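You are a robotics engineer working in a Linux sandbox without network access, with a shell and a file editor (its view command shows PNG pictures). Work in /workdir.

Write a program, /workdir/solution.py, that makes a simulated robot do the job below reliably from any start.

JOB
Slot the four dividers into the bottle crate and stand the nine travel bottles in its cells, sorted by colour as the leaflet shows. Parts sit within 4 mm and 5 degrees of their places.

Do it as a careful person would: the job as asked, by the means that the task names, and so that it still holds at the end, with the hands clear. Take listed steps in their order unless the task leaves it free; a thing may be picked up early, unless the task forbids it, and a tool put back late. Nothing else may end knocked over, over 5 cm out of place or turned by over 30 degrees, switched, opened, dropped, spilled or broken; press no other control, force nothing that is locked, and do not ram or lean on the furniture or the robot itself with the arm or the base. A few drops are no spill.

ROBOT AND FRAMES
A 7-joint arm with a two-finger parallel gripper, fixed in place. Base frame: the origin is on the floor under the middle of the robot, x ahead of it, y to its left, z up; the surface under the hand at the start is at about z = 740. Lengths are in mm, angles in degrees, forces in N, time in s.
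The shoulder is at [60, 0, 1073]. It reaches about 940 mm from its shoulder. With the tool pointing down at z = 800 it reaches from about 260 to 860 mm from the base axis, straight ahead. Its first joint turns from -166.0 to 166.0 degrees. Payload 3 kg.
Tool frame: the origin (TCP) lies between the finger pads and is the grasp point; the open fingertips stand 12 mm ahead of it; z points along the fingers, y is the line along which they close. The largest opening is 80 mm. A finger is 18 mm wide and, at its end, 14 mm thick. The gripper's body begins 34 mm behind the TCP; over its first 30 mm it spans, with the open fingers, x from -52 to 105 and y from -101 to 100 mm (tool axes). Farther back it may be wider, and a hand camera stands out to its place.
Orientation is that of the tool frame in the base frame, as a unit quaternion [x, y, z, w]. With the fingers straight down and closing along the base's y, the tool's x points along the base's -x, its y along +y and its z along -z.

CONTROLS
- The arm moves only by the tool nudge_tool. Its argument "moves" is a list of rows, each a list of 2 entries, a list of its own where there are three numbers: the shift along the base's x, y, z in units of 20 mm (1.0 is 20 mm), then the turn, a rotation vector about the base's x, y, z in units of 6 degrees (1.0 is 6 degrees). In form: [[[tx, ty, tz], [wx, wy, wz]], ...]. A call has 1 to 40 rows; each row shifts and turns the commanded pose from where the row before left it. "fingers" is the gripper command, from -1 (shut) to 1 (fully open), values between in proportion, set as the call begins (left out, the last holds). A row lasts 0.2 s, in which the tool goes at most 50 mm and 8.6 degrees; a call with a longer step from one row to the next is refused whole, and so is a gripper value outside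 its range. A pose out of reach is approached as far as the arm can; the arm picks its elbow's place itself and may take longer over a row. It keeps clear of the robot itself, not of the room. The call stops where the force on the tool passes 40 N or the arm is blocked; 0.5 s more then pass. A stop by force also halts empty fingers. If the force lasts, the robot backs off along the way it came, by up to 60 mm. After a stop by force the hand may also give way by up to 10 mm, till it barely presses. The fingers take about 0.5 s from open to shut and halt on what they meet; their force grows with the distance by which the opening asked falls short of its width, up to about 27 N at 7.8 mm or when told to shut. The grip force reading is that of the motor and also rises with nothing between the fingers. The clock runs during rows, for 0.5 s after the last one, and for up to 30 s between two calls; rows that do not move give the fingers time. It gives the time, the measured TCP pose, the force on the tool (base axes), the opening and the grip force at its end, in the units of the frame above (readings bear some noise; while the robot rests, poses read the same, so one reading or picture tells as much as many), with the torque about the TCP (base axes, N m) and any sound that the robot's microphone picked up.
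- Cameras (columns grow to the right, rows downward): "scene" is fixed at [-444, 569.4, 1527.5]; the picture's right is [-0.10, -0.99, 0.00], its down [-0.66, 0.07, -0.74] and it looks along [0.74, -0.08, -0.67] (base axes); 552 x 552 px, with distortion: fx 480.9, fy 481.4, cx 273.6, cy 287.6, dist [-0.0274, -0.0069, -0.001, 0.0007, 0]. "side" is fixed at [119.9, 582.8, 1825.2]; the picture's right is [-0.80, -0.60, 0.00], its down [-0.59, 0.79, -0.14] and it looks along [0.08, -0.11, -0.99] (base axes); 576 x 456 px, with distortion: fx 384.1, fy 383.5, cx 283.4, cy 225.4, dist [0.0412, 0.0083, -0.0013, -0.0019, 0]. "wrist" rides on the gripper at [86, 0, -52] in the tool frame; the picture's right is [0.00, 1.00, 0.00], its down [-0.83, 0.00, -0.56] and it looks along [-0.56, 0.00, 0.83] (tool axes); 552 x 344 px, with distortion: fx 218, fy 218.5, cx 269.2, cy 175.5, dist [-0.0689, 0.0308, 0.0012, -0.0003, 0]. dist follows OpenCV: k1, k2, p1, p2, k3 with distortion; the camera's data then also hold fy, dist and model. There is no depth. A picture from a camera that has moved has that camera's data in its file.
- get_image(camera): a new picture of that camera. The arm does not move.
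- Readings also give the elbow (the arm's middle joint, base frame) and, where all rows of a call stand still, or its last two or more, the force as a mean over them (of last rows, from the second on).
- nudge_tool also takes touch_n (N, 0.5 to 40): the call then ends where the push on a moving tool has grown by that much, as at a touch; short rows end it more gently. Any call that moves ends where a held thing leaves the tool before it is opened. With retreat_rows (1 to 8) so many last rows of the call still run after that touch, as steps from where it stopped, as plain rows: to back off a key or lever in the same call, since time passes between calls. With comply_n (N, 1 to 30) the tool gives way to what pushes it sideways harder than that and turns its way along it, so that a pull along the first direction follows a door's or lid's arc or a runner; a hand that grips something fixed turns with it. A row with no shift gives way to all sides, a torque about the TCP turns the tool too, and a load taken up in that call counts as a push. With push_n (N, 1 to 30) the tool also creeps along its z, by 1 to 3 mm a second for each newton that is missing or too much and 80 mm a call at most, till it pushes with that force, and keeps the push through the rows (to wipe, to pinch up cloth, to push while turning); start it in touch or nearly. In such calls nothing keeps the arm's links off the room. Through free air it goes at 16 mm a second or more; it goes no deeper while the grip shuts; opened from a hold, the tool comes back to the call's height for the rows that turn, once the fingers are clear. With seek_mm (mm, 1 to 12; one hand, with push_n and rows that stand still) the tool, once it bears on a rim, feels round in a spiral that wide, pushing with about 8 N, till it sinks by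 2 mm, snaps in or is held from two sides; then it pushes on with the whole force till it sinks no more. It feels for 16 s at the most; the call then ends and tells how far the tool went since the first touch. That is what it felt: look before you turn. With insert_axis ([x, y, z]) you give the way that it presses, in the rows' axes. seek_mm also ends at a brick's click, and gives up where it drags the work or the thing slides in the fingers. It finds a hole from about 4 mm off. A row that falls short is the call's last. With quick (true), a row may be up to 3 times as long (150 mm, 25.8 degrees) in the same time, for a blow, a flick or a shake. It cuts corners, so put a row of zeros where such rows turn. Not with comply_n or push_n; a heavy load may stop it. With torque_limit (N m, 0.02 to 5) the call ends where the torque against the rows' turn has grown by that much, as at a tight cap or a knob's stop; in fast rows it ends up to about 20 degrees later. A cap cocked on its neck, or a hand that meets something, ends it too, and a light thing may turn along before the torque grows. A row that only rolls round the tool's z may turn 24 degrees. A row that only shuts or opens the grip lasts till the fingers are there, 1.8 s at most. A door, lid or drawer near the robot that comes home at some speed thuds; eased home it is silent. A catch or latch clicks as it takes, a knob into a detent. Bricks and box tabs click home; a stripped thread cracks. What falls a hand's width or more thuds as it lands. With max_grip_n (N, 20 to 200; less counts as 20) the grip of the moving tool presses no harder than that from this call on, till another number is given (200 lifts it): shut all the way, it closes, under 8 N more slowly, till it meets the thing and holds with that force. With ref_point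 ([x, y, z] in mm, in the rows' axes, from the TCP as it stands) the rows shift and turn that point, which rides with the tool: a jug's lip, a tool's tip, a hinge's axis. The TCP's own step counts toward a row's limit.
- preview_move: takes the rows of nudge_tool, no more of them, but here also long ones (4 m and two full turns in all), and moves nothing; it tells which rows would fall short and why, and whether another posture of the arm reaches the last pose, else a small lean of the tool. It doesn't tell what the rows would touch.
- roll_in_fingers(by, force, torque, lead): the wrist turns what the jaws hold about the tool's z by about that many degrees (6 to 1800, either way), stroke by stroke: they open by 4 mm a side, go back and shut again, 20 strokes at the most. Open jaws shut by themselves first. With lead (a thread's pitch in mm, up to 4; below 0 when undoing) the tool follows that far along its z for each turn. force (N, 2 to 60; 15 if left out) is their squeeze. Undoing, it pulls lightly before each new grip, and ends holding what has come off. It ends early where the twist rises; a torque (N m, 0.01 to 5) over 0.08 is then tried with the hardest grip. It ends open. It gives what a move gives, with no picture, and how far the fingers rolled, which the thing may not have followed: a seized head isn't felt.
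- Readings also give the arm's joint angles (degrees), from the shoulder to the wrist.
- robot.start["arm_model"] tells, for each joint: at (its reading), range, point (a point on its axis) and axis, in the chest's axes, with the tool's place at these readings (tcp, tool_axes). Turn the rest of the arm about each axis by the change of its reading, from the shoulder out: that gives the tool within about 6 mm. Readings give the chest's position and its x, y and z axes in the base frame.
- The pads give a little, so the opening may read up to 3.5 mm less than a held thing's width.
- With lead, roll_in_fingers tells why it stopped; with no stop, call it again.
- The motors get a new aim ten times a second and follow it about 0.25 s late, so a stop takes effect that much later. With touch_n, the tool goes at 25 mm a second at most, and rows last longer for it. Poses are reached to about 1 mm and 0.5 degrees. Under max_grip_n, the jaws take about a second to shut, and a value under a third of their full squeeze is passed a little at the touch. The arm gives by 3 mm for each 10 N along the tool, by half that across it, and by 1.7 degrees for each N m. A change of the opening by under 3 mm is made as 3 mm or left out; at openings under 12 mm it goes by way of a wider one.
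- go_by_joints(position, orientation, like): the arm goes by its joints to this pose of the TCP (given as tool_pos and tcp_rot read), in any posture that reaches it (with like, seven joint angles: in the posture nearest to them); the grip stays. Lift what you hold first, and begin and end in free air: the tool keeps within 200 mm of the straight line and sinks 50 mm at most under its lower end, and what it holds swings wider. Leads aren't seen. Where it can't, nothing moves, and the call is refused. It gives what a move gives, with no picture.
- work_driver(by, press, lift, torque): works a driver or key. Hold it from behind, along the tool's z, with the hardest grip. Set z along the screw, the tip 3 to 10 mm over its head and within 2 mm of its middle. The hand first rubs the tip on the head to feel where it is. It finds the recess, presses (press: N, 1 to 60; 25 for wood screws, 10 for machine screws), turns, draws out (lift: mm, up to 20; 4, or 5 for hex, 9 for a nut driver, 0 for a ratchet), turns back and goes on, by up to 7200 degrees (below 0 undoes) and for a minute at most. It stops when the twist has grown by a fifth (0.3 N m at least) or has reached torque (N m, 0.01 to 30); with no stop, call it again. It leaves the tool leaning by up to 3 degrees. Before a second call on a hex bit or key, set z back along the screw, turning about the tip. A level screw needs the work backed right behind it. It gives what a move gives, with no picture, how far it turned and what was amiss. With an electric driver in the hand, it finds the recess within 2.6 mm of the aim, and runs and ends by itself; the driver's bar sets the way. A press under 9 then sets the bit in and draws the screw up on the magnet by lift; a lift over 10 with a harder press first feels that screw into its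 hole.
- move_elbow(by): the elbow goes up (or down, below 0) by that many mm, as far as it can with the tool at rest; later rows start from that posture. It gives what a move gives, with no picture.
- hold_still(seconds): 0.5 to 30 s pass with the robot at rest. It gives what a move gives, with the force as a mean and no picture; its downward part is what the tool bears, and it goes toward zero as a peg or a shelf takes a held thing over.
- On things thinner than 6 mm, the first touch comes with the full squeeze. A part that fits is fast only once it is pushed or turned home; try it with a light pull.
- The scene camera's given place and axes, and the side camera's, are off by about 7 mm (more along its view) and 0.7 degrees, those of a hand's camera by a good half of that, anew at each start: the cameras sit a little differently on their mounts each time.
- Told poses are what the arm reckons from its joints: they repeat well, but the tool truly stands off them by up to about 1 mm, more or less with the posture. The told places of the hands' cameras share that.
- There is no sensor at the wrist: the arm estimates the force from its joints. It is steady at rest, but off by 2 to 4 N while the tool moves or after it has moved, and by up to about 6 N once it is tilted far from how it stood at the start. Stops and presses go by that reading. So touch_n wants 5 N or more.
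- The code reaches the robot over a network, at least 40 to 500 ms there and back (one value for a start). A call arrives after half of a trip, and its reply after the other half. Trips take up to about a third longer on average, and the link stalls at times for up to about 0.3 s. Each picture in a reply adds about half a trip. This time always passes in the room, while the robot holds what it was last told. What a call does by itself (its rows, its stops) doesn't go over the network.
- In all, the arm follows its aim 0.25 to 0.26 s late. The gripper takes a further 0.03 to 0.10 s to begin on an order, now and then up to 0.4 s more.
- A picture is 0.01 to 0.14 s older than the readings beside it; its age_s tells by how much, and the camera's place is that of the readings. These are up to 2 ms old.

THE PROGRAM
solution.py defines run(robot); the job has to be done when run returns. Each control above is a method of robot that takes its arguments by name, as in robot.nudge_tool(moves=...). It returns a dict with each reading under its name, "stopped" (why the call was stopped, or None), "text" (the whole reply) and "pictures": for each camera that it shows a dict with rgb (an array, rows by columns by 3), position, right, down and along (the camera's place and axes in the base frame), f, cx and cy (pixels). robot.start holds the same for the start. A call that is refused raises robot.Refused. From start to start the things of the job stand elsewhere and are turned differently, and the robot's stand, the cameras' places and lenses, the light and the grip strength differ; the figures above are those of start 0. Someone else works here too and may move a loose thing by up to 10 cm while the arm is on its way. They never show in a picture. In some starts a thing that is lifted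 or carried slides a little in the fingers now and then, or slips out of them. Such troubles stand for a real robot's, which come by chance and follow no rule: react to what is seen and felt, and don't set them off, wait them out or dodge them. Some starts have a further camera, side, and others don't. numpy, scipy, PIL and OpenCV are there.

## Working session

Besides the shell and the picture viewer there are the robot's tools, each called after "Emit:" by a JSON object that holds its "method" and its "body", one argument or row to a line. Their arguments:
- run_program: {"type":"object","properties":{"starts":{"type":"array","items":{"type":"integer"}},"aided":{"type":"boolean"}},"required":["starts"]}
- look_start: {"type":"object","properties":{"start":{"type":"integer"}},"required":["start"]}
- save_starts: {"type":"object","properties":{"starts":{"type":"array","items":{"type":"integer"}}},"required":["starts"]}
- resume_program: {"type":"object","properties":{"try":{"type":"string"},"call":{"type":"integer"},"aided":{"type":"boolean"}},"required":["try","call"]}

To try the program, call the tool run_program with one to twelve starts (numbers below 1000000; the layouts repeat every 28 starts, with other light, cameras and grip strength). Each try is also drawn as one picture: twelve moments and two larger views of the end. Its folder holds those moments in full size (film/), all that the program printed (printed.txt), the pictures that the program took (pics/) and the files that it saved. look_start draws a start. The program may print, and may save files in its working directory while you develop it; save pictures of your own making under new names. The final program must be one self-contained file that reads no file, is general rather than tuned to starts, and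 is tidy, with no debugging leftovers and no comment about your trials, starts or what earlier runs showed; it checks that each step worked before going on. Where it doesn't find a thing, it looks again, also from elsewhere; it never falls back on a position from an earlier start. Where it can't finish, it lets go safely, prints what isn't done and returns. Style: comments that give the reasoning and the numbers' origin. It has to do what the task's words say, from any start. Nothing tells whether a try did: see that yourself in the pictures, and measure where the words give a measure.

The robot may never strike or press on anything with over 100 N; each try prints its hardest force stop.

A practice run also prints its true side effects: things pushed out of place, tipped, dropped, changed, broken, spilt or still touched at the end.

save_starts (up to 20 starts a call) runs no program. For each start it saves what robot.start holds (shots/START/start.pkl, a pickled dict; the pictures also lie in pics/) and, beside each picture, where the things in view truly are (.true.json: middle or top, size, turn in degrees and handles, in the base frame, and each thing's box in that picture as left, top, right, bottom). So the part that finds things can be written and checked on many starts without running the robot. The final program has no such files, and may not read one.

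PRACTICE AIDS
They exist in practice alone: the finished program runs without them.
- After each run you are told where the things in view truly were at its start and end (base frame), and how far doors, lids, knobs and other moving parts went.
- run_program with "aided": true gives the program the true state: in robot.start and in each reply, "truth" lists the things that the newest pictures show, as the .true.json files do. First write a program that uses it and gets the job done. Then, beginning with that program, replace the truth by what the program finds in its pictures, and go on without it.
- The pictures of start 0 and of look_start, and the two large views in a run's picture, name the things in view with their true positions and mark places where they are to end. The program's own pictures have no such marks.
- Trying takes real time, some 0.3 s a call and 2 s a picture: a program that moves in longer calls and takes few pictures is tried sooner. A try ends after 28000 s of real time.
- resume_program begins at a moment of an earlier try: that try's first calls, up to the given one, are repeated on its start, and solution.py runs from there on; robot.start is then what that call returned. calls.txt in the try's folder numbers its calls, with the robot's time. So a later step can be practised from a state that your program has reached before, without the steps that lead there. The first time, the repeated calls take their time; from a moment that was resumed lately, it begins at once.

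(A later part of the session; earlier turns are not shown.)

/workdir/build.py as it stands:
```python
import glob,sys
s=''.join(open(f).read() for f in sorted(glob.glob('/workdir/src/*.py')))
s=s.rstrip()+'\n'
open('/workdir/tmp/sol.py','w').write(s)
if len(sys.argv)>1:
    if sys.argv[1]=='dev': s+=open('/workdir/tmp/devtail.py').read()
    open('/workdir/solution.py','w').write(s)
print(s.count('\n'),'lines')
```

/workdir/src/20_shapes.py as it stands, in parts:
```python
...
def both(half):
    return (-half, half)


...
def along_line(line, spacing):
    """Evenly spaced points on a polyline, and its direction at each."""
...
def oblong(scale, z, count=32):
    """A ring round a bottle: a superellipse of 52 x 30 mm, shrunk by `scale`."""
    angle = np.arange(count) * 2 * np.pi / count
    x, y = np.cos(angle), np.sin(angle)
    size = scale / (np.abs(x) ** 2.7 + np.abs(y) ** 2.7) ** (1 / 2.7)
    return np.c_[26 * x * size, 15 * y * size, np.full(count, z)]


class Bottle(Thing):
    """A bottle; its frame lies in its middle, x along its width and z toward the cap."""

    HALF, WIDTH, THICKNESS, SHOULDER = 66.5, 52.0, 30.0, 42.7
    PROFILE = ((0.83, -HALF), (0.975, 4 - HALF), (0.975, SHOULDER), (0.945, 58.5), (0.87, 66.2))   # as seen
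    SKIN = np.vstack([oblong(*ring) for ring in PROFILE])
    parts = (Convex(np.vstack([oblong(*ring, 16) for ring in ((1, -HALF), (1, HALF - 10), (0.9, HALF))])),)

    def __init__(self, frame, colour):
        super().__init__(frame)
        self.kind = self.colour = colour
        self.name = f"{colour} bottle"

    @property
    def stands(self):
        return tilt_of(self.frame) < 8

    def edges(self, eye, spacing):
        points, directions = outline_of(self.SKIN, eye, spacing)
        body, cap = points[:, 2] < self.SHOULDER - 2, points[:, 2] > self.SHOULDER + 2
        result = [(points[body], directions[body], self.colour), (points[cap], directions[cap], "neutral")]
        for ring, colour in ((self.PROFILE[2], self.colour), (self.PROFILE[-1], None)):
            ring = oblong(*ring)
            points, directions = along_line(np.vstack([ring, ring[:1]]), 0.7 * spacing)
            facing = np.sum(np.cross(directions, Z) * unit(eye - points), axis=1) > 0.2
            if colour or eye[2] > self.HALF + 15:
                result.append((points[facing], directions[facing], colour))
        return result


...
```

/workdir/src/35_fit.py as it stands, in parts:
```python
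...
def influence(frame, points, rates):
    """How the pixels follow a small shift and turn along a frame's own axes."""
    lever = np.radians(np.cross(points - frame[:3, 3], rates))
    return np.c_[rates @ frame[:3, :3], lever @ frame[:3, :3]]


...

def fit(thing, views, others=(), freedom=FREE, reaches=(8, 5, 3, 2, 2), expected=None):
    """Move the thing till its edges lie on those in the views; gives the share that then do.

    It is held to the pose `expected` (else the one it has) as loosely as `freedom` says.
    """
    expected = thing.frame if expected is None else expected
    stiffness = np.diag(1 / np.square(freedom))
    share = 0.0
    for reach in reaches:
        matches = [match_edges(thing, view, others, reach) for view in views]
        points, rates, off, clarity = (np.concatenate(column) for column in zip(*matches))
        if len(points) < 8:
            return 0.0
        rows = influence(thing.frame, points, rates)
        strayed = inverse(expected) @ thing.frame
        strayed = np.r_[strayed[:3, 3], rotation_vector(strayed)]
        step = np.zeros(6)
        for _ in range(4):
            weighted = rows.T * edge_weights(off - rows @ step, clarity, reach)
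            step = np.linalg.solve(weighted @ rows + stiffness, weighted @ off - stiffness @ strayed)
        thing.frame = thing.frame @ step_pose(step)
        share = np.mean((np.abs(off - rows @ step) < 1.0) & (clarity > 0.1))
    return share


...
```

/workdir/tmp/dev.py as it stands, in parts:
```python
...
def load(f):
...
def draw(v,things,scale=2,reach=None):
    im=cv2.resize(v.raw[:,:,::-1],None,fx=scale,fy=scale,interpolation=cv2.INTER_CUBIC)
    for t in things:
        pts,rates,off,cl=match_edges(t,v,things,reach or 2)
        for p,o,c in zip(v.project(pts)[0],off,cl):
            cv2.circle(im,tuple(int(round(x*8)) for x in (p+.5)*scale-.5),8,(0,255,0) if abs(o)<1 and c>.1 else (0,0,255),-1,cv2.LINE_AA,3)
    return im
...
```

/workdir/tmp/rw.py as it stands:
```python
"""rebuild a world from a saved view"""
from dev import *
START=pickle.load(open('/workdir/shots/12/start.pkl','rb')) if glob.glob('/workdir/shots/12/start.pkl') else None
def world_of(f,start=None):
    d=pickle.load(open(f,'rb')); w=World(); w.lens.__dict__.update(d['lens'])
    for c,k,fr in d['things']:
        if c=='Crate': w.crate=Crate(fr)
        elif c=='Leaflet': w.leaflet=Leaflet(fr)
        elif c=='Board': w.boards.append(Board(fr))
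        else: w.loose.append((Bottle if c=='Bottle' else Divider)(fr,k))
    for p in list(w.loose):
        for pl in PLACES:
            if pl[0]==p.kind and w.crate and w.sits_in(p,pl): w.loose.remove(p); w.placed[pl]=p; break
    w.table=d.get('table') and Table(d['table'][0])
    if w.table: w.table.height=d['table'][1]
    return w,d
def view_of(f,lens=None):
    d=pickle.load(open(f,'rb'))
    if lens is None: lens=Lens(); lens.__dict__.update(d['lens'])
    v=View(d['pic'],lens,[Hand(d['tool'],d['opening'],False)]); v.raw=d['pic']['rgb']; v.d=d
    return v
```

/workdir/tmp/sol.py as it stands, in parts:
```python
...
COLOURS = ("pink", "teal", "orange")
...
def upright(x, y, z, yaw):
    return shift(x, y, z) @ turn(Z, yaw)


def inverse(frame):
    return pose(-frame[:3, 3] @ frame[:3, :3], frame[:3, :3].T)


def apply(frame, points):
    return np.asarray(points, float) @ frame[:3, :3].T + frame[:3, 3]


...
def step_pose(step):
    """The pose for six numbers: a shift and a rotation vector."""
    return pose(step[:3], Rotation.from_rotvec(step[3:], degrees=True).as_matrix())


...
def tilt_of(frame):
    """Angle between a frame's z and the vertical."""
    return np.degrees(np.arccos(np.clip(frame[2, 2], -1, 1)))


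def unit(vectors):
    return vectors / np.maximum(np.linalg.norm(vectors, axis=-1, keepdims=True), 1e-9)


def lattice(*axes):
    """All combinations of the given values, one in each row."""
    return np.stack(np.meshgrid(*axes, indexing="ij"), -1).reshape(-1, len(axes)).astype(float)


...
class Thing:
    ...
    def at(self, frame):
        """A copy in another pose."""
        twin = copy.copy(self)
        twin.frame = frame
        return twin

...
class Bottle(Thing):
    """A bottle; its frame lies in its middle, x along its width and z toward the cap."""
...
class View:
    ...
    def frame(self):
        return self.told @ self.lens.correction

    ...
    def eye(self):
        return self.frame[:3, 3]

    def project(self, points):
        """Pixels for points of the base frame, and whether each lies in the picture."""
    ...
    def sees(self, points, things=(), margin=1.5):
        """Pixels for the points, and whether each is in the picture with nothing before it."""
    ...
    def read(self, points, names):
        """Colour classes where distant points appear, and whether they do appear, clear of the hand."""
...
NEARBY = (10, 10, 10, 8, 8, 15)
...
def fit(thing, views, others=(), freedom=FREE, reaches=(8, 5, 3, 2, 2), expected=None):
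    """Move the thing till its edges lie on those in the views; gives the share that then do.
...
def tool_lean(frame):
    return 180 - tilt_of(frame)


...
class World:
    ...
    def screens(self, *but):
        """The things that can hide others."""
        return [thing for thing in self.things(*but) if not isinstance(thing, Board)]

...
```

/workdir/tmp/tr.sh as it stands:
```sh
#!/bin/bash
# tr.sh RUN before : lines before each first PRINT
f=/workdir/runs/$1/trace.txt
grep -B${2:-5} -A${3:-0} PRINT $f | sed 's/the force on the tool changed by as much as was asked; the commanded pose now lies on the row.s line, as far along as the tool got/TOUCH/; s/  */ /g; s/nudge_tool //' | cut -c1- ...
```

```bash
cd /workdir && tmp/tr.sh 010_start1 6 | head -60; echo;  tmp/tr.sh 010_start2 6 | head -40
```

```text
 137 213 c92 fit v30 1.00 d [-0.1 -0.1 0. 0. 0. 0.1] crate@[356.4 385.1 766.6] tilt0.0 err[-0.5 -0.4 -0.4] yaw-0.2 ttilt0
 139 214 c94 fit v31 0.99 d [ 0.2 0.3 -0.3 -0. 0.1 -0. ] long@[342.2 371.7 834.3] tilt0.1 err[-0.4 -0.8 1.3] yaw0.0 ttilt1
 139 214 c94 fit v31 1.00 d [-0. 0.2 0. 0. 0. -0. ] crate@[356.5 385.3 766.6] tilt0.0 err[-0.6 -0.1 -0.4] yaw-0.2 ttilt0
 140 217 c96 fit v32 0.98 d [-0. 0. 0.5 -0. -0.2 0.1] long@[342.5 370.8 833.8] tilt0.3 err[ 0.5 -1.2 0.8] yaw-0.4 ttilt1
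 141 217 c96 fit v32 1.00 d [ 0.1 -0.1 0. 0. 0. 0. ] crate@[356.5 385.2 766.6] tilt0.0 err[-0.5 -0.2 -0.4] yaw-0.2 ttilt0
 146 229 c103 fit v34 0.97 d [ 1.1 0.1 6.6 -0.8 0.8 0. ] long@[342.8 370.7 790.2] tilt1.1 err[ 0.7 -1.1 6.2] yaw-0.3 ttilt0
 146 229 c103 PRINT Looking again: the long divider does not sit in its place.
--
 186 317 c151 fit v54 0.99 d [-0. 0.1 0. 0. 0. 0. ] crate@[356.5 385.4 766.6] tilt0.0 err[-0.6 -0.1 -0.4] yaw-0.3 ttilt0
 187 319 c153 fit v55 0.99 d [ 0.1 -0.1 -0.4 0. -0. -0. ] long@[342.9 371.5 833.7] tilt0.2 err[-0.4 -1.1 0.7] yaw-0.4 ttilt0
 187 319 c153 fit v55 1.00 d [-0.1 -0.1 0. 0. 0. -0. ] crate@[356.4 385.4 766.6] tilt0.0 err[-0.7 -0.1 -0.4] yaw-0.3 ttilt0
 189 321 c155 fit v56 0.99 d [-0.6 -0.2 1.1 -0. -0.9 -0.1] long@[342.2 371. 835.5] tilt1.0 err[-0.5 -0.5 1.5] yaw-0.4 ttilt0
 189 321 c155 fit v56 1.00 d [-0.1 -0.1 0. 0. 0. 0. ] crate@[356.3 385.4 766.6] tilt0.0 err[-0.8 -0.3 -0.4] yaw-0.3 ttilt0
 194 333 c162 fit v58 0.95 d [ 0.7 -0.2 6.5 -0.5 0.5 0.3] long@[342.8 370.5 790. ] tilt0.8 err[ 0.9 -1.3 6. ] yaw-0.0 ttilt0
 194 333 c162 PRINT Looking again: the long divider does not sit in its place.
--
 245 441 c226 fit v85 1.00 d [0.2 0. 0. 0. 0. 0. ] crate@[356.6 385.3 766.6] tilt0.0 err[-0.5 -0.1 -0.4] yaw-0.3 ttilt0
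 247 443 c228 fit v86 0.98 d [-0.3 -0.3 0.8 -0. -0.9 0.1] long@[342.4 370.6 835.1] tilt0.9 err[-0.2 -0.7 1.1] yaw-0.4 ttilt0
 247 443 c228 fit v86 1.00 d [-0.3 -0.1 0. 0. -0. -0. ] crate@[356.2 385.4 766.6] tilt0.0 err[-0.8 -0.3 -0.4] yaw-0.3 ttilt0
 248 446 c230 fit v87 0.99 d [ 0.4 -0.1 -0.3 0. 0.7 -0.1] long@[341.4 370.6 833.6] tilt0.7 err[-0.2 -0.7 0.6] yaw-0.2 ttilt1
 248 446 c230 fit v87 1.00 d [ 0.3 -0.2 0. 0. 0. 0. ] crate@[356.3 385.1 766.6] tilt0.0 err[-0.6 -0.4 -0.4] yaw-0.3 ttilt0
 253 458 c237 fit v89 0.99 d [-0. -1.1 5.4 -0.6 0.2 0.1] long@[341.7 370.3 789. ] tilt0.6 err[ 0.2 -0.7 5. ] yaw-0.3 ttilt0
 253 458 c237 PRINT Looking again: the long divider does not sit in its place.
--
 372 725 c373 MOVE ('pink', -1) pink [592. 231. 814.] tilt 0 grip [ 0. 0. 54.] w 30.0 open 48.0 lean 0/0 -> ('pink', -1) [285. 400. 817.] tilt 0
 374 731 c376 fit v138 0.93 d [ 0.5 0.6 -1.4 -0. 0. 0.2] pink@[592.5 231.5 812.7] tilt0.0 err[ 0.7 0.2 -1.3] yaw0.2 ttilt0
 376 738 c378 fit v139 0.81 d [ 0.1 -0.4 -0.9 0. 0.1 -2.5] pink@[592.7 231.2 813.2] tilt0.1 err[ 0.7 -0.1 -0.8] yaw-2.2 ttilt0
 377 744 c380 grip 27.8 [-1.9 1.5 0.6]
 381 752 c384 fit v140 0.80 d [-0.3 -0.5 -0.2 0.3 0.7 2.6] pink@[ 283.7 400.6 1004.8] tilt0.7 err[-0.6 0.2 -0.2] yaw0.9 ttilt1
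 381 752 c384 fit v140 0.96 d [ 0.4 -0. -0. -0. 0. -0.1] crate@[356.2 385.2 766.6] tilt0.0 err[-0.7 -0.4 -0.4] yaw-0.2 ttilt0
 382 752 c384 PRINT Looking again: the pink bottle has shifted in the fingers.
--
 413 802 c417 fit v156 0.99 d [-0. -0.6 -0. -0. -0. -0.2] crate@[356.5 384.6 766.6] tilt0.0 err[-0.1 -0.6 -0.4] yaw-0.3 ttilt0
 416 806 c420 fit v157 0.86 d [ 0.4 0.2 -0. -0.2 0.1 -0.3] pink@[285.1 400.3 907.3] tilt0.2 err[ 0.2 -0.2 -0.7] yaw-0.7 ttilt0
 416 806 c420 fit v157 0.99 d [-0.6 -0.2 0. 0. -0. 0. ] crate@[356. 384.9 766.6] tilt0.0 err[-0.6 -0.8 -0.4] yaw-0.3 ttilt0
 421 820 c427 fit v159 0.88 d [-0.1 0.1 -1.2 0. 1.6 0.5] pink@[285.2 399.7 813.9] tilt1.6 err[-1. 0.8 -1.1] yaw0.2 ttilt0
 424 820 c427 MOVE ('pink', 0) orange [775. 305. 755.] tilt 90 grip [0. 0. 0.] w 52.0 open 70.0 lean 1/0 -> None [-20. 700. 756.] tilt 89
 427 828 c430 fit v160 0.81 d [ 1.2 -11.5 6. -4.1 -0.4 -0. ] orange@[778.1 309.4 743.7] tilt86.3 err[ 0.6 -11.5 2.5] yaw-1.2 ttilt90
 427 828 c430 PRINT Looking again: the orange bottle lies otherwise than it seemed.
 427 828 c430 survey from v161
 447 872 c461 surveyed to v176 {} [ 8. 30. 52. 74. 96.] table 739.6 boards 2 True [('pink', 91), ('orange', 91)]
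 449 872 c461 MOVE ('pink', 0) orange [775. 304. 756.] tilt 90 grip [0. 5. 0.] w 52.0 open 70.0 lean 1/0 -> None [-20. 700. 756.] tilt 89
 452 884 c465 fit v176 0.84 d [ 1.6 -12.7 6.6 -4.1 -0.6 -1.4] orange@[778. 309.9 743.3] tilt86.8 err[ 0.8 -11.9 2.8] yaw-1.1 ttilt90
 452 884 c465 PRINT Looking again: the orange bottle lies otherwise than it seemed.
 452 884 c465 PRINT Not done: pink, teal, teal, teal, orange, orange, orange

 295 550 c319 MOVE ('teal', 0) teal [ -46. -572. 806.] tilt 0 grip [ 0. 0. 54.] w 30.0 open 48.0 lean 0/0 -> ('teal', 0) [ 351. -252. 842.] tilt 0
 297 556 c322 fit v100 0.92 d [ 1. 0. -1.5 0.1 0. -1.4] teal@[ -45.1 -572.7 805. ] tilt0.1 err[ 1.3 -1. -1. ] yaw-2.6 ttilt0
 299 562 c324 fit v101 0.89 d [ 0.7 0.4 -2.1 0.3 0. 2.4] teal@[ -44.4 -573. 804.3] tilt0.3 err[ 2. -0.7 -1.7] yaw-0.2 ttilt0
 300 567 c326 grip 28.0 [-1.1 -0.2 0.4]
 304 575 c331 fit v102 0.78 d [-0.8 0.2 3.1 -0.6 -3. -1.8] teal@[ 351.6 -251. 1008.2] tilt2.8 err[1.8 1.2 3.1] yaw-2.5 ttilt1
 304 575 c331 fit v102 0.99 d [ 0.1 0.1 -0. 0. 0. -0. ] crate@[ 351.1 -252.1 766.9] tilt0.0 err[-0. 1.6 -0.1] yaw0.4 ttilt0
 304 575 c331 PRINT Looking again: the teal bottle has shifted in the fingers.
--
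 401 769 c454 fit v141 0.70 d [ 1.4 -0.7 -2.1 0.1 0. 1.9] orange@[ 197.7 -530.6 812.4] tilt0.1 err[ 2.2 -1.7 -1.6] yaw0.1 ttilt0
 402 774 c456 grip 28.0 [-0.9 -0.1 0.3]
 407 783 c460 fit v142 0.77 d [-0.2 0.3 2.1 0.3 -2.1 -1.7] orange@[ 308. -295. 1007.6] tilt2.1 err[2.1 0.7 1.5] yaw-2.1 ttilt1
 407 783 c460 fit v142 0.89 d [ 0.2 0.8 0. -0. 0. -0.1] crate@[ 350.9 -251.9 766.9] tilt0.0 err[ 0. 1.2 -0.1] yaw0.4 ttilt0
 409 785 c463 fit v143 0.65 d [-1.5 1. -2.3 0.1 3.1 1.8] orange@[ 310.1 -295.1 933.1] tilt3.1 err[ 0.8 0.9 -0.8] yaw0.3 ttilt2
 409 785 c463 fit v143 0.00 d [0. 0. 0. 0. 0. 0.] crate@[ 350.9 -251.9 766.9] tilt0.0 err[ 0. 1.2 -0.1] yaw0.4 ttilt0
 409 785 c463 PRINT Looking again: the crate is no longer where it was.
 409 785 c463 survey from v144
 435 820 c503 surveyed to v159 {} [-84. -62. -40. -18. 4.] table 739.9 boards 2 True []
 439 828 c507 fit v159 0.72 d [-0.1 -0.3 1.1 0.3 -0.8 -0.6] orange@[ 307.5 -295. 1006.2] tilt0.9 err[0.4 1.1 0.2] yaw-0.4 ttilt1
 439 828 c507 fit v159 0.83 d [0.4 0.1 0. 0. 0. 0.3] crate@[ 350.7 -251.8 766.9] tilt0.0 err[ 0.1 1. -0.1] yaw0.5 ttilt0
 440 830 c510 fit v160 0.63 d [ 0.1 -0.1 -0.1 -0.7 -0.1 0.1] orange@[ 308.1 -295.5 935.5] tilt0.7 err[1. 1.1 0.5] yaw-0.7 ttilt0
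 440 830 c510 fit v160 0.00 d [0. 0. 0. 0. 0. 0.] crate@[ 350.7 -251.8 766.9] tilt0.0 err[ 0.1 1. -0.1] yaw0.5 ttilt0
 440 830 c510 PRINT Looking again: the crate is no longer where it was.
 440 830 c510 survey from v161
 466 869 c550 surveyed to v176 {} [-84. -62. -40. -18. 4.] table 739.9 boards 2 True []
 471 876 c554 fit v176 0.69 d [ 0.2 0.3 -0.2 0.5 -0.2 -1.3] orange@[ 307.6 -295.6 1006.8] tilt0.5 err[0.6 1.6 0.7] yaw-2.1 ttilt0
 471 876 c554 fit v176 0.89 d [ 0. -0.1 0. 0. 0. 0.6] crate@[ 350.8 -252. 766.9] tilt0.0 err[ 0.1 1.2 -0.1] yaw0.6 ttilt0
 472 879 c557 fit v177 0.66 d [-0.2 -0.6 0.1 -0.7 0.5 2.1] orange@[ 307.4 -294.7 935.5] tilt0.9 err[0.2 0.7 0.5] yaw0.5 ttilt0
 472 879 c557 fit v177 0.00 d [0. 0. 0. 0. 0. 0.] crate@[ 350.8 -252. 766.9] tilt0.0 err[ 0.1 1.2 -0.1] yaw0.6 ttilt0
 472 879 c557 PRINT Looking again: the crate is no longer where it was.
 472 879 c557 survey from v178
 497 920 c597 surveyed to v193 {} [-84. -62. -40. -18. 4.] table 739.9 boards 2 True []
 501 927 c601 fit v193 0.77 d [ 1.1 0.2 0.9 0.1 -1.7 -0.7] orange@[ 306.8 -297.2 1006.8] tilt1.9 err[1.7 1.5 0.7] yaw-0.8 ttilt0
 501 927 c601 fit v193 0.95 d [ 0. -0.3 0. 0. 0. 0.5] crate@[ 350.8 -251.9 766.9] tilt0.0 err[ 0.1 1.2 -0.1] yaw0.5 ttilt0
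 504 930 c604 fit v194 0.69 d [-1.2 0.4 -2.2 0.2 2.3 0.6] orange@[ 309.5 -294.9 933.4] tilt2.4 err[ 0.3 1. -0.6] yaw0.3 ttilt2
 504 930 c604 fit v194 0.00 d [0. 0. 0. 0. 0. 0.] crate@[ 350.8 -251.9 766.9] tilt0.0 err[ 0.1 1.2 -0.1] yaw0.5 ttilt0
 504 930 c604 PRINT Looking again: the crate is no longer where it was.
```

```bash
cd /workdir/tmp && cat >> rw.py <<'EOF'
def mk(c,k,fr): return {'Crate':Crate,'Leaflet':Leaflet,'Board':Board}[c](fr) if k is None else (Bottle if c=='Bottle' else Divider)(fr,k)
def truth_part(d,kind,near):
    T=[t for t in d['truth'] if kind in t['name']]
    return min(T,key=lambda t:np.linalg.norm(np.array(t['centre'])-near))
def R(run,n): return '/workdir/runs/%s/v%03d.pkl'%(run,n)
def crop(v,im,p,half=(110,110),scale=2):
    c=(v.project(np.array([p],float))[0][0]*scale).astype(int); h=np.array(half)*scale
    c=np.clip(c,h,np.array(im.shape[1::-1])-h); return im[c[1]-h[1]:c[1]+h[1],c[0]-h[0]:c[0]+h[0]]
EOF
python3 - <<'EOF'
from rw import *
ims=[]
for run,n in (('010_start0',98),('010_start0',116),('010_start2',102)):
    v=view_of(R(run,n)); b=mk(*v.d['held']); print(truth_part(v.d,b.kind,b.position))
    fit(b,[v],(),(6,1,10,.5,8,3),(24,14,8,5,3,3))
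    ims.append(crop(v,draw(v,[b],3),b.position+[0,0,25],(85,110),3))
cv2.imwrite('a.png',np.hstack(ims))
EOF
```

```text
{'name': 'orange travel bottle', 'centre': [321.0, 477.0, 908.0], 'size': [52.0, 30.0, 133.0], 'yaw': -44.0, 'tilt': 0, 'foot_top_z': [841.0, 974.0]}
{'name': 'orange travel bottle', 'centre': [319.0, 480.0, 909.0], 'size': [52.0, 30.0, 133.0], 'yaw': -43.0, 'tilt': 3, 'foot_top_z': [842.0, 977.0]}
{'name': 'teal travel bottle', 'centre': [352.0, -249.0, 1005.0], 'size': [52.0, 30.0, 133.0], 'yaw': 46.0, 'tilt': 1, 'foot_top_z': [939.0, 1072.0]}
```

View /workdir/tmp/a.png

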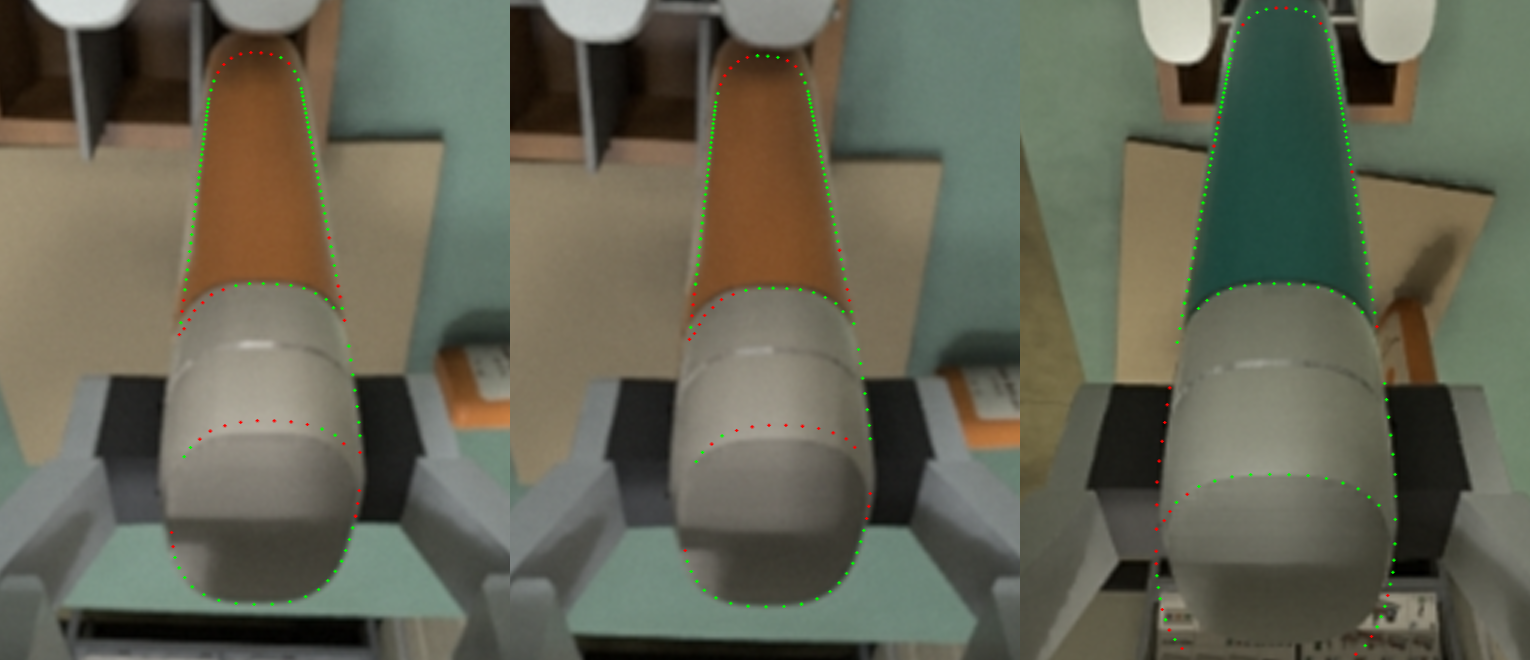

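```bash
cd /workdir/tmp && cat > unwrap.py <<'EOF'
from rw import *
def tframe(t): return upright(*t['centre'],t['yaw'])
def ringpts(ang,z,scale):
    x,y=np.cos(ang),np.sin(ang); s=scale/(np.abs(x)**2.7+np.abs(y)**2.7)**(1/2.7)
    return np.stack([26*x*s,15*y*s,z],-1)
A,Zs=np.meshgrid(np.radians(np.arange(0,180,.75)),np.arange(68,-68,-.4))
sc=np.interp(Zs,[p[1] for p in Bottle.PROFILE],[p[0] for p in Bottle.PROFILE])
acc={c:[np.zeros(A.shape+(3,)),np.zeros(A.shape)] for c in COLOURS}
for run in ('010_start0','010_start1','010_start2','010_start12'):
    for f in sorted(glob.glob('/workdir/runs/%s/v*.pkl'%run))[14:125]:
        d=pickle.load(open(f,'rb')); eye=np.array(d['pic']['position'])
        T=[t for t in d['truth'] if 'travel' in t['name'] and t['tilt']==0 and np.linalg.norm(eye-t['centre'])<290 and abs(t['centre'][2]-814)<1]
        if not T or d['held']: continue
        v=view_of(f); th=[mk(*x) for x in d['things'] if x[0]!='Board']
        for t in T:
            c=t['name'].split()[0]; b=min([x for x in th if isinstance(x,Bottle)],key=lambda x:np.linalg.norm(x.position-t['centre']))
            oth=[x for x in th if x is not b]
            b=Bottle(tframe(t),c); fit(b,[v],oth,(2,2,.3,.01,.01,1),(3,2,2))
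            for half in (0,np.pi):
                P=ringpts(A+half,Zs,sc); N=unit(np.cross(ringpts(A+half+.01,Zs,sc)-P,Z))
                W=apply(b.frame,P.reshape(-1,3)); Nw=N.reshape(-1,3)@b.frame[:3,:3].T
                cs=np.sum(Nw*unit(v.eye-W),1); px,vis=v.sees(W,oth)
                w=(np.clip(cs-.25,0,1)*vis).reshape(A.shape)**3*(200/np.linalg.norm(v.eye-b.position))**4
                im=cv2.remap(v.raw,px.reshape(A.shape+(2,)).astype(np.float32),None,cv2.INTER_CUBIC)
                acc[c][0]+=im*w[...,None]; acc[c][1]+=w
ims=[np.clip(1.3*a/np.maximum(w,1e-9)[...,None],0,255).astype(np.uint8)[...,::-1].copy() for a,w in acc.values()]
im=cv2.resize(np.hstack(ims),None,fx=2,fy=2,interpolation=cv2.INTER_CUBIC)
for z in range(-60,70,10): cv2.putText(im,'-%d'%z if z>=0 else '-m%d'%-z,(0,int((68-z)/.2)+4),0,.4,(0,0,0),1)
for a in range(0,180,30): cv2.putText(im,'|%d'%a,(int(a/.375),675),0,.4,(0,0,0),1)
cv2.imwrite('a.png',im); pickle.dump(ims,open('unw.pkl','wb'))
EOF
python3 unwrap.py
```

```text
Traceback (most recent call last):
  File "/workdir/tmp/unwrap.py", line 16, in <module>
    c=t['name'].split()[0]; b=min([x for x in th if isinstance(x,Bottle)],key=lambda x:np.linalg.norm(x.position-t['centre']))
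                              ~~~^^^^^^^^^^^^^^^^^^^^^^^^^^^^^^^^^^^^^^^^^^^^^^^^^^^^^^^^^^^^^^^^^^^^^^^^^^^^^^^^^^^^^^^^^^^^^
ValueError: min() iterable argument is empty
```

View /workdir/tmp/a.png

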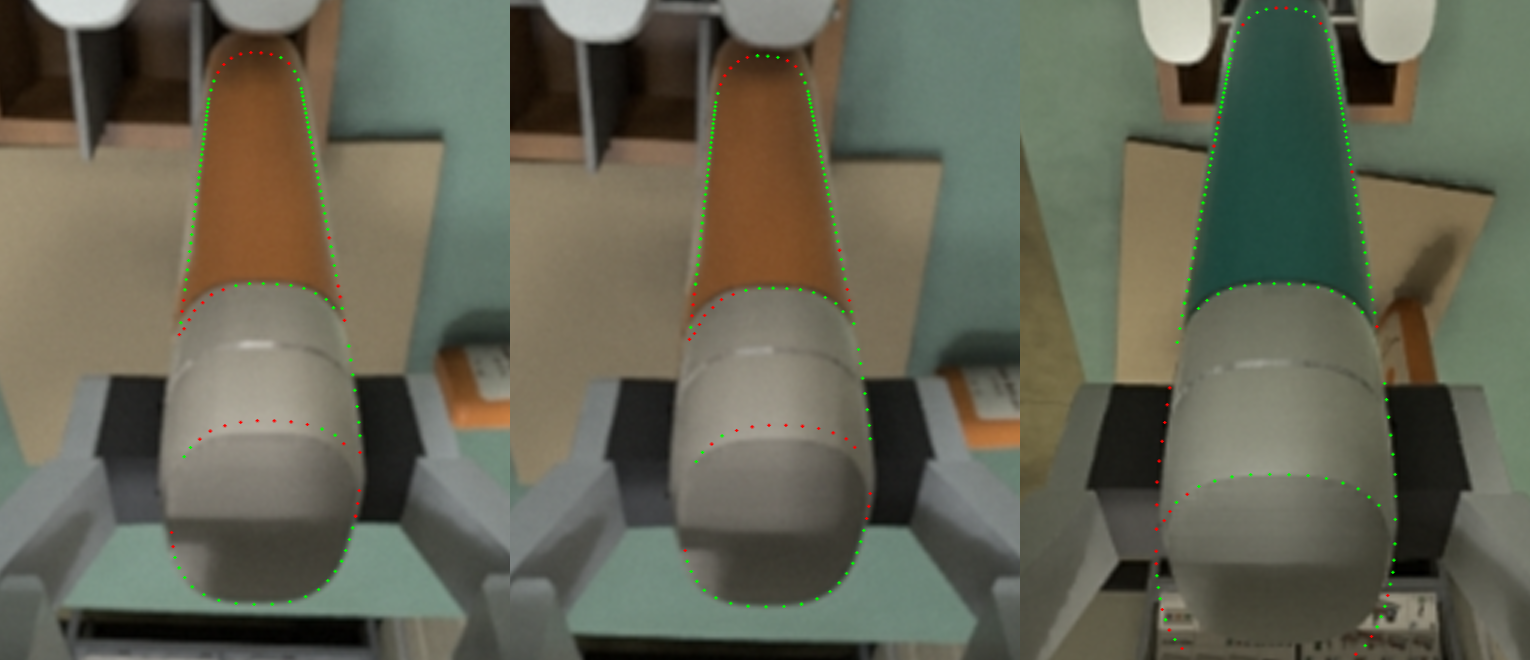

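```bash
cd /workdir/tmp && sed -i 's/\[14:125\]/[22:125]/' unwrap.py && python3 unwrap.py && echo ok
```

```text
Traceback (most recent call last):
  File "/workdir/tmp/unwrap.py", line 16, in <module>
    c=t['name'].split()[0]; b=min([x for x in th if isinstance(x,Bottle)],key=lambda x:np.linalg.norm(x.position-t['centre']))
                              ~~~^^^^^^^^^^^^^^^^^^^^^^^^^^^^^^^^^^^^^^^^^^^^^^^^^^^^^^^^^^^^^^^^^^^^^^^^^^^^^^^^^^^^^^^^^^^^^
ValueError: min() iterable argument is empty
```

```bash
cd /workdir/tmp && sed -i "s/if not T or d\['held'\]: continue/if not T or d['held'] or len(d['things'])<12: continue/" unwrap.py && python3 unwrap.py && echo ok; head -3 ../runs/010_start*/trace.txt | grep surveyed
```

```text
ok
  79   61 c51 surveyed to v20 {} [ 3. 25. 47. 69. 91.] table 739.3 boards 2 True [('orange', 91)]
  87   81 c52 surveyed to v20 {} [ 8. 30. 52. 74. 96.] table 739.6 boards 2 True [('pink', 91), ('orange', 91)]
  72   61 c57 surveyed to v23 {} [-49. -27.  -5.  17.  39.  61.] table 739.1 boards 2 True []
  80   54 c51 surveyed to v20 {} [-84. -62. -40. -18.   4.] table 739.9 boards 2 True [('teal', 91)]
```

View /workdir/tmp/a.png

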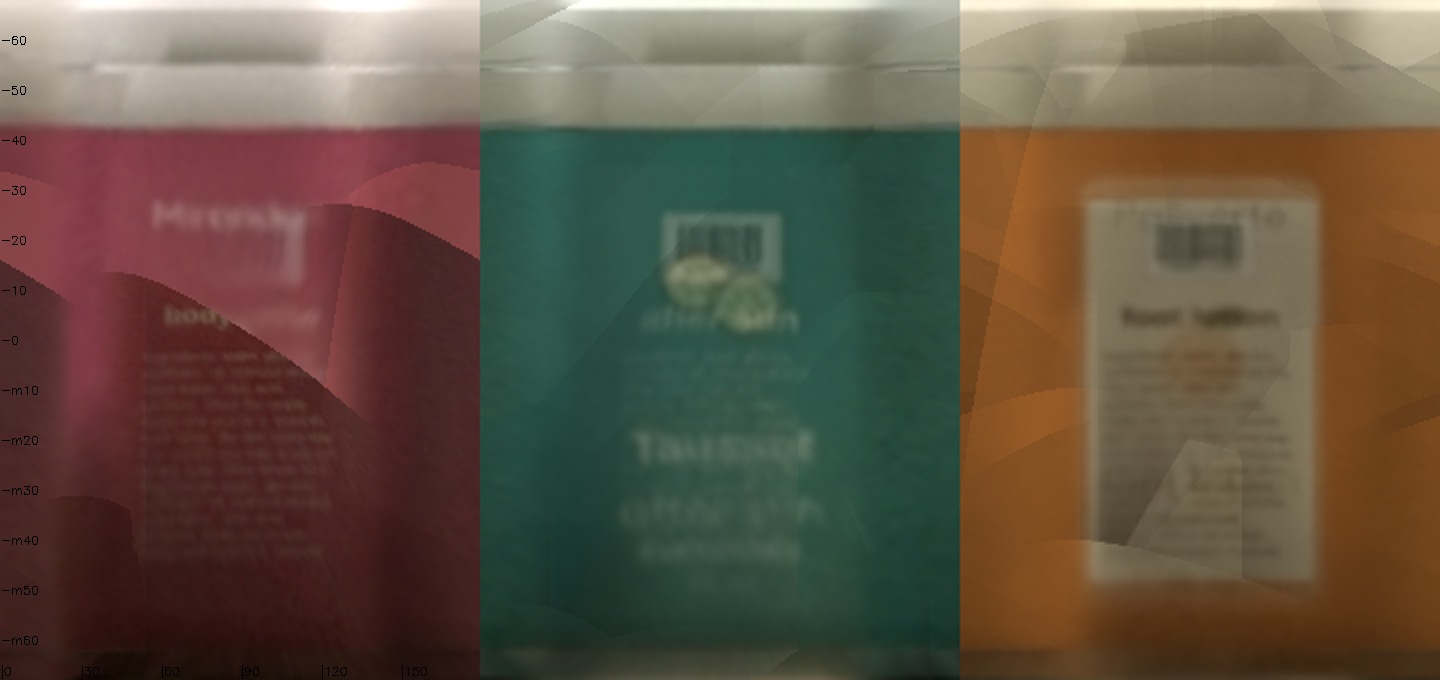

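```bash
cd /workdir/tmp && python3 - <<'EOF'
from rw import *
w,d=world_of(R('010_start1',33)); vs=[view_of(R('010_start1',n),w.lens) for n in (33,34)]
p=w.placed[('long',-1)]; print(p.frame)
q=p.at(p.frame); print(fit(q,vs,w.screens(p),(5,5,5,2,2,5),(10,6,4,3,2)),q.frame)
ims=[draw(vs[0],[p]+w.screens(p),2)[:500,250:850], draw(vs[0],[q]+w.screens(p),2)[:500,250:850]]
w,d=world_of(R('010_start1',160)); v=view_of(R('010_start1',160)); b=min(w.loose,key=lambda b:np.linalg.norm(b.position-(776,307,755)))
fit(b,[v],w.screens(b),NEARBY,(12,8,5,3,2))
ims.append(crop(v,draw(v,[b],4),b.position,(50,62.5//1),4)[:496] if 0 else cv2.resize(crop(v,draw(v,[b],4),b.position,(50,62),4),(400,500)))
cv2.imwrite('a.png',np.hstack(ims))
EOF
```

```text
[[  0.7    0.71   0.   342.73]
 [ -0.71   0.7    0.   371.41]
 [ -0.    -0.     1.   818.58]
 [  0.     0.     0.     1.  ]]
0.9663865546218487 [[  0.7    0.71   0.02 343.54]
 [ -0.71   0.7   -0.   370.69]
 [ -0.01  -0.01   1.   825.19]
 [  0.     0.     0.     1.  ]]
```

View /workdir/tmp/a.png

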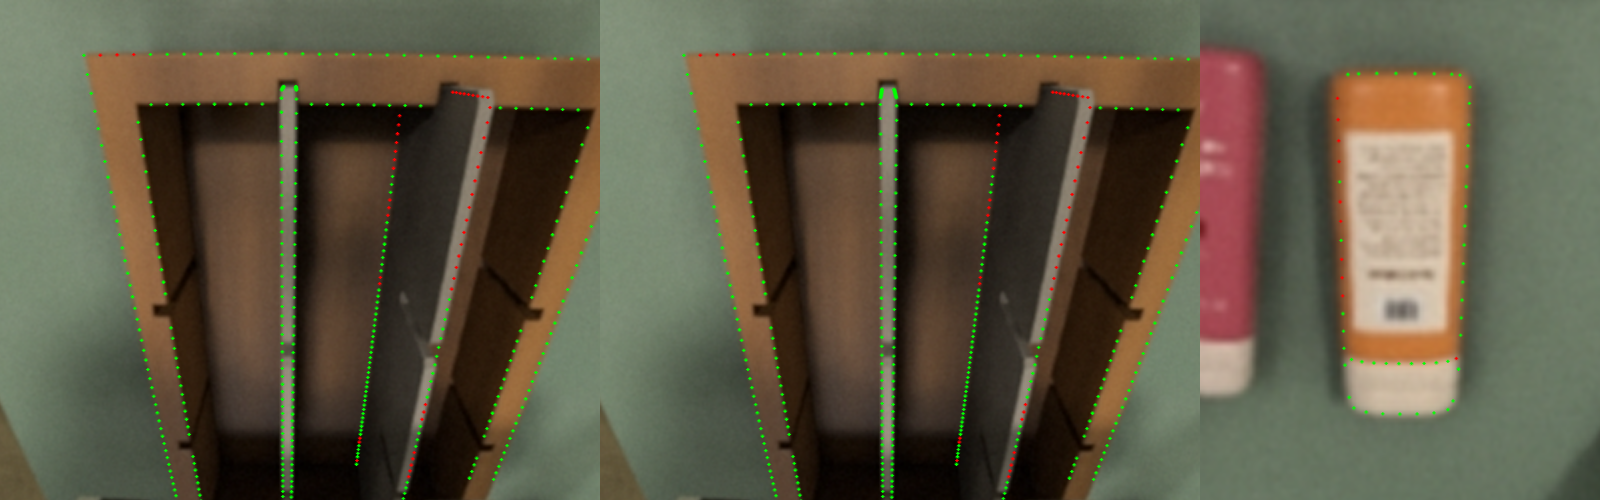

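```bash
cd /workdir/tmp && python3 - <<'EOF'
from rw import *
for n in list(range(112,127)):
    d=pickle.load(open(R('009_start12',n),'rb'))
    if d['held']:
        t=truth_part(d,'orange',d['tool'][:3,3]); print(n,d['tool'][:3,3],d['opening'],apply(inverse(d['tool']),t['centre']),t['tilt'],round(tool_lean(d['tool'])))
# in-hand truth over all runs
for run in ('009_start12','010_start12','010_start0','010_start1','010_start2'):
    out=[];last=None
    for f in sorted(glob.glob('/workdir/runs/%s/v*.pkl'%run)):
        d=pickle.load(open(f,'rb'))
        if not d['held']:
            last=None; continue
        try: t=truth_part(d,d['held'][1],d['tool'][:3,3])
        except ValueError: continue
        p=apply(inverse(d['tool']),t['centre'])
        if last is None: out.append('%s:%s'%(f[-7:-4],p.round().astype(int)))
        elif np.linalg.norm(p-last)>2: out.append('>>%s:%s'%(f[-7:-4],p.round().astype(int)))
        last=p
    print(run,re.sub(' +',' ',' '.join(out)) if (re:=__import__('re')) else '')
EOF
```

```text
116 [ 640.5  -39.7 1060.3] 27.9 [ 2.85  0.51 50.28] 1 0
117 [ 395.   100.3 1070.1] 27.2 [-1.52  0.3  65.95] 19 15
118 [ 334.2  218.4 1069.8] 27.2 [-1.41  0.89 66.77] 19 15
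119 [ 232.   305.3 1070.4] 27.2 [-1.23  0.99 66.35] 19 15
120 [ 316.   452.5 1069.7] 27.2 [-1.02  1.31 66.28] 26 22
121 [ 466.1  324.3 1069.8] 27.2 [-1.19  0.76 66.23] 26 22
122 [ 558.6  148.6 1070. ] 27.2 [-1.04  1.14 66.56] 26 22
123 [ 691.1  187.2 1069.7] 27.2 [-0.58  0.82 65.83] 19 15
124 [ 575.7  409.9 1070. ] 27.2 [-1.63  1.06 65.82] 19 15
125 [ 384.   573.3 1070.3] 27.2 [-1.15  1.17 66.25] 19 15
009_start12 016:[-17 0 27] 025:[-18 1 27] 033:[-2 1 27] 052:[-1 1 27] 066:[-1 0 53] 071:[15 0 51] 076:[-26 0 45] 081:[ 0 0 52] 086:[ 1 1 53] 091:[30 0 54] 096:[ 0 1 53] 101:[ 0 0 53] 106:[12 0 42] 111:[ 4 1 51] 116:[ 3 1 50] >>117:[-2 0 66]
010_start12 025:[-16 0 27] 034:[-16 0 27] 043:[ 0 1 26] 050:[-1 0 41] 059:[-1 0 54] 065:[-16 -1 58] 071:[-27 0 45] 077:[ 1 1 54] 083:[ 0 0 53] 089:[-29 -1 54] 095:[-1 1 53] 101:[ 0 0 54] 107:[13 0 52]
010_start0 022:[-15 0 26] 028:[-33 0 32] 037:[ 1 1 27] 052:[-2 0 27] 061:[ 1 0 54] 067:[ 1 0 54] 073:[-1 0 54] 079:[ 1 0 54] 085:[ 2 0 59] 091:[ 2 0 54] 097:[ 2 0 54] >>114:[ 3 0 55] 157:[ 0 0 54] 163:[-1 0 -4] 169:[38 0 39] 175:[ 0 0 54]
010_start1 022:[-14 0 27] 028:[-14 0 26] 052:[-16 0 26] 076:[-15 0 27] 107:[-15 0 26] 116:[-6 1 27] 125:[ 0 1 27] 134:[ 0 0 54] 140:[ 0 -1 55]
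010_start2 022:[-13 0 26] 031:[-13 -1 27] 040:[ 2 0 27] 049:[ 1 0 27] 060:[ 0 1 55] 066:[ 2 -1 55] 072:[-14 0 53] 078:[ 2 -1 54] 084:[ 2 0 55] 090:[0 1 0] 096:[38 1 36] 102:[ 2 -1 55] 124:[ 2 -1 55] 130:[ 1 0 55] 136:[ 2 0 54] 142:[ 2 0 54] >>193:[ 2 -1 54]
```

```bash
cd /workdir && grep -n "expected" src/*.py | grep -v 35_fit; python3 - <<'EOF'
def sub(f,a,b,n=1):
    s=open(f).read(); assert s.count(a)>=1,(f,a); open(f,'w').write(s.replace(a,b) if n==0 else s.replace(a,b,n))
S='src/20_shapes.py'; F='src/35_fit.py'
sub(S,'''        result = [(points[body], directions[body], self.colour), (points[cap], directions[cap], "neutral")]
''','''        result = [(points[cap], directions[cap], "neutral")]
        if self.colour == "orange":     # the others have no label that is paler than their body
            half, depth, foot, top = self.LABEL
            body &= (np.abs(points[:, 0]) > half + 1) | (points[:, 2] < foot - 3) | (points[:, 2] > top + 3)
            for x, y in lattice(both(half), both(depth)):
                if unit(eye[:2] - (x, y)) @ unit(np.array([x / 3, y])) > 0.1:
                    result.append((*along_line([(x, y, foot), (x, y, top)][::1 if x * y > 0 else -1], spacing), self.colour))
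        result.append((points[body], directions[body], self.colour))
''')
sub(S,'''    SKIN = np.vstack([oblong(*ring) for ring in PROFILE])
''','''    LABEL = (19.3, 11.5, -47.0, 27.0)    # x and y of its upright edges, its foot and its top
    SKIN = np.vstack([oblong(*ring) for ring in PROFILE])
''')
sub(F,'''reaches=(8, 5, 3, 2, 2), expected=None):''','''reaches=(8, 5, 3, 2, 2), about=None):''')
sub(F,'''    It is held to the pose `expected` (else the one it has) as loosely as `freedom` says.
    """
    expected = thing.frame if expected is None else expected
''','''    It is held to its pose as loosely as `freedom` says, along and about the axes of the frame `about` or its own.
    """
    handle = about = thing.frame if about is None else about
    mount = inverse(about) @ thing.frame
''')
sub(F,'''        rows = influence(thing.frame, points, rates)
        strayed = inverse(expected) @ thing.frame
''','''        rows = influence(handle, points, rates)
        strayed = inverse(about) @ handle
''')
sub(F,'''        thing.frame = thing.frame @ step_pose(step)
''','''        handle = handle @ step_pose(step)
        thing.frame = handle @ mount
''')
EOF
python3 build.py; cd tmp; cat > inhand.py <<'EOF'
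from rw import *
import os
RUNS=('009_start12','010_start12','010_start0','010_start1','010_start2')
def held_views(cls='Bottle',runs=RUNS):
    out=[]
    for run in runs:
        k=0
        for f in sorted(glob.glob('/workdir/runs/%s/v*.pkl'%run)):
            d=pickle.load(open(f,'rb'))
            k=k+1 if d['held'] else 0
            if k in (1,2) and d['held'][0]==cls: out.append(f)
    return out
def true_frame(d,b):
    """truth pose, assuming it hangs upright"""
    t=truth_part(d,b.kind,b.position)
    return t,upright(*t['centre'],t['yaw'])
if __name__=='__main__':
    E={c:[] for c in COLOURS}
    for f in held_views():
        v=view_of(f); d=v.d; b=mk(*d['held']); t,fr=true_frame(d,b)
        if t['tilt']>1: continue
        b.frame=fr
        sh=fit(b,[v],(),(3,.7,3,.5,2,3),(8,5,3,2),about=d['tool'])
        Rt=d['tool'][:3,:3]
        e=np.r_[(b.position-fr[:3,3])@Rt,(apply(b.frame,(0,0,-66))-apply(fr,(0,0,-66)))@Rt,tilt_of(b.frame),sh]
        E[b.kind].append(e)
        if abs(e[3])>2.5 or abs(e[5])>2.5: print(f[14:],b.kind,round(d['opening']),e)
    for c in E: print(c,len(E[c]),np.mean(E[c],0),np.std(E[c],0))
EOF
python3 inhand.py
```

```text
src/30_view.py:115:        `colour`, if given, is the class expected behind the edge and not in front of it.
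1787 lines
009_start12/v081.pkl teal 28 [1.98 0.43 1.04 2.7  0.98 1.03 0.79 0.92]
010_start12/v059.pkl pink 28 [ 1.96 -0.39  1.42  2.75 -0.36  1.41  0.68  0.91]
010_start12/v089.pkl teal 48 [-1.48  1.04  2.53 -1.1   0.89  2.74  0.4   0.87]
010_start12/v095.pkl orange 28 [ 1.69 -0.58  1.67  2.54 -0.29  1.67  0.78  0.89]
010_start0/v170.pkl orange 28 [ 2.66  0.37 -0.18  4.15  0.37 -1.66  1.82  0.82]
010_start2/v096.pkl teal 28 [ -7.36  -0.16   5.2  -10.12  -0.43   7.81   3.31   0.64]
010_start2/v102.pkl teal 28 [-1.15  0.91 -2.09 -2.88  0.33 -2.12  1.58  0.78]
010_start2/v131.pkl orange 28 [0.02 1.38 0.3  2.54 1.28 0.31 2.19 0.76]
pink 24 [-0.28  0.16  0.96  0.06  0.27  1.01  0.55  0.87] [0.96 1.01 0.72 1.06 1.34 0.77 0.36 0.06]
teal 22 [-0.51  0.16  1.12 -0.46  0.04  1.26  0.79  0.81] [1.86 0.8  1.5  2.61 0.99 1.89 0.66 0.07]
orange 23 [ 0.63 -0.05  0.93  1.31 -0.03  0.87  0.77  0.85] [1.03 0.66 0.68 1.15 0.84 0.83 0.57 0.06]
```

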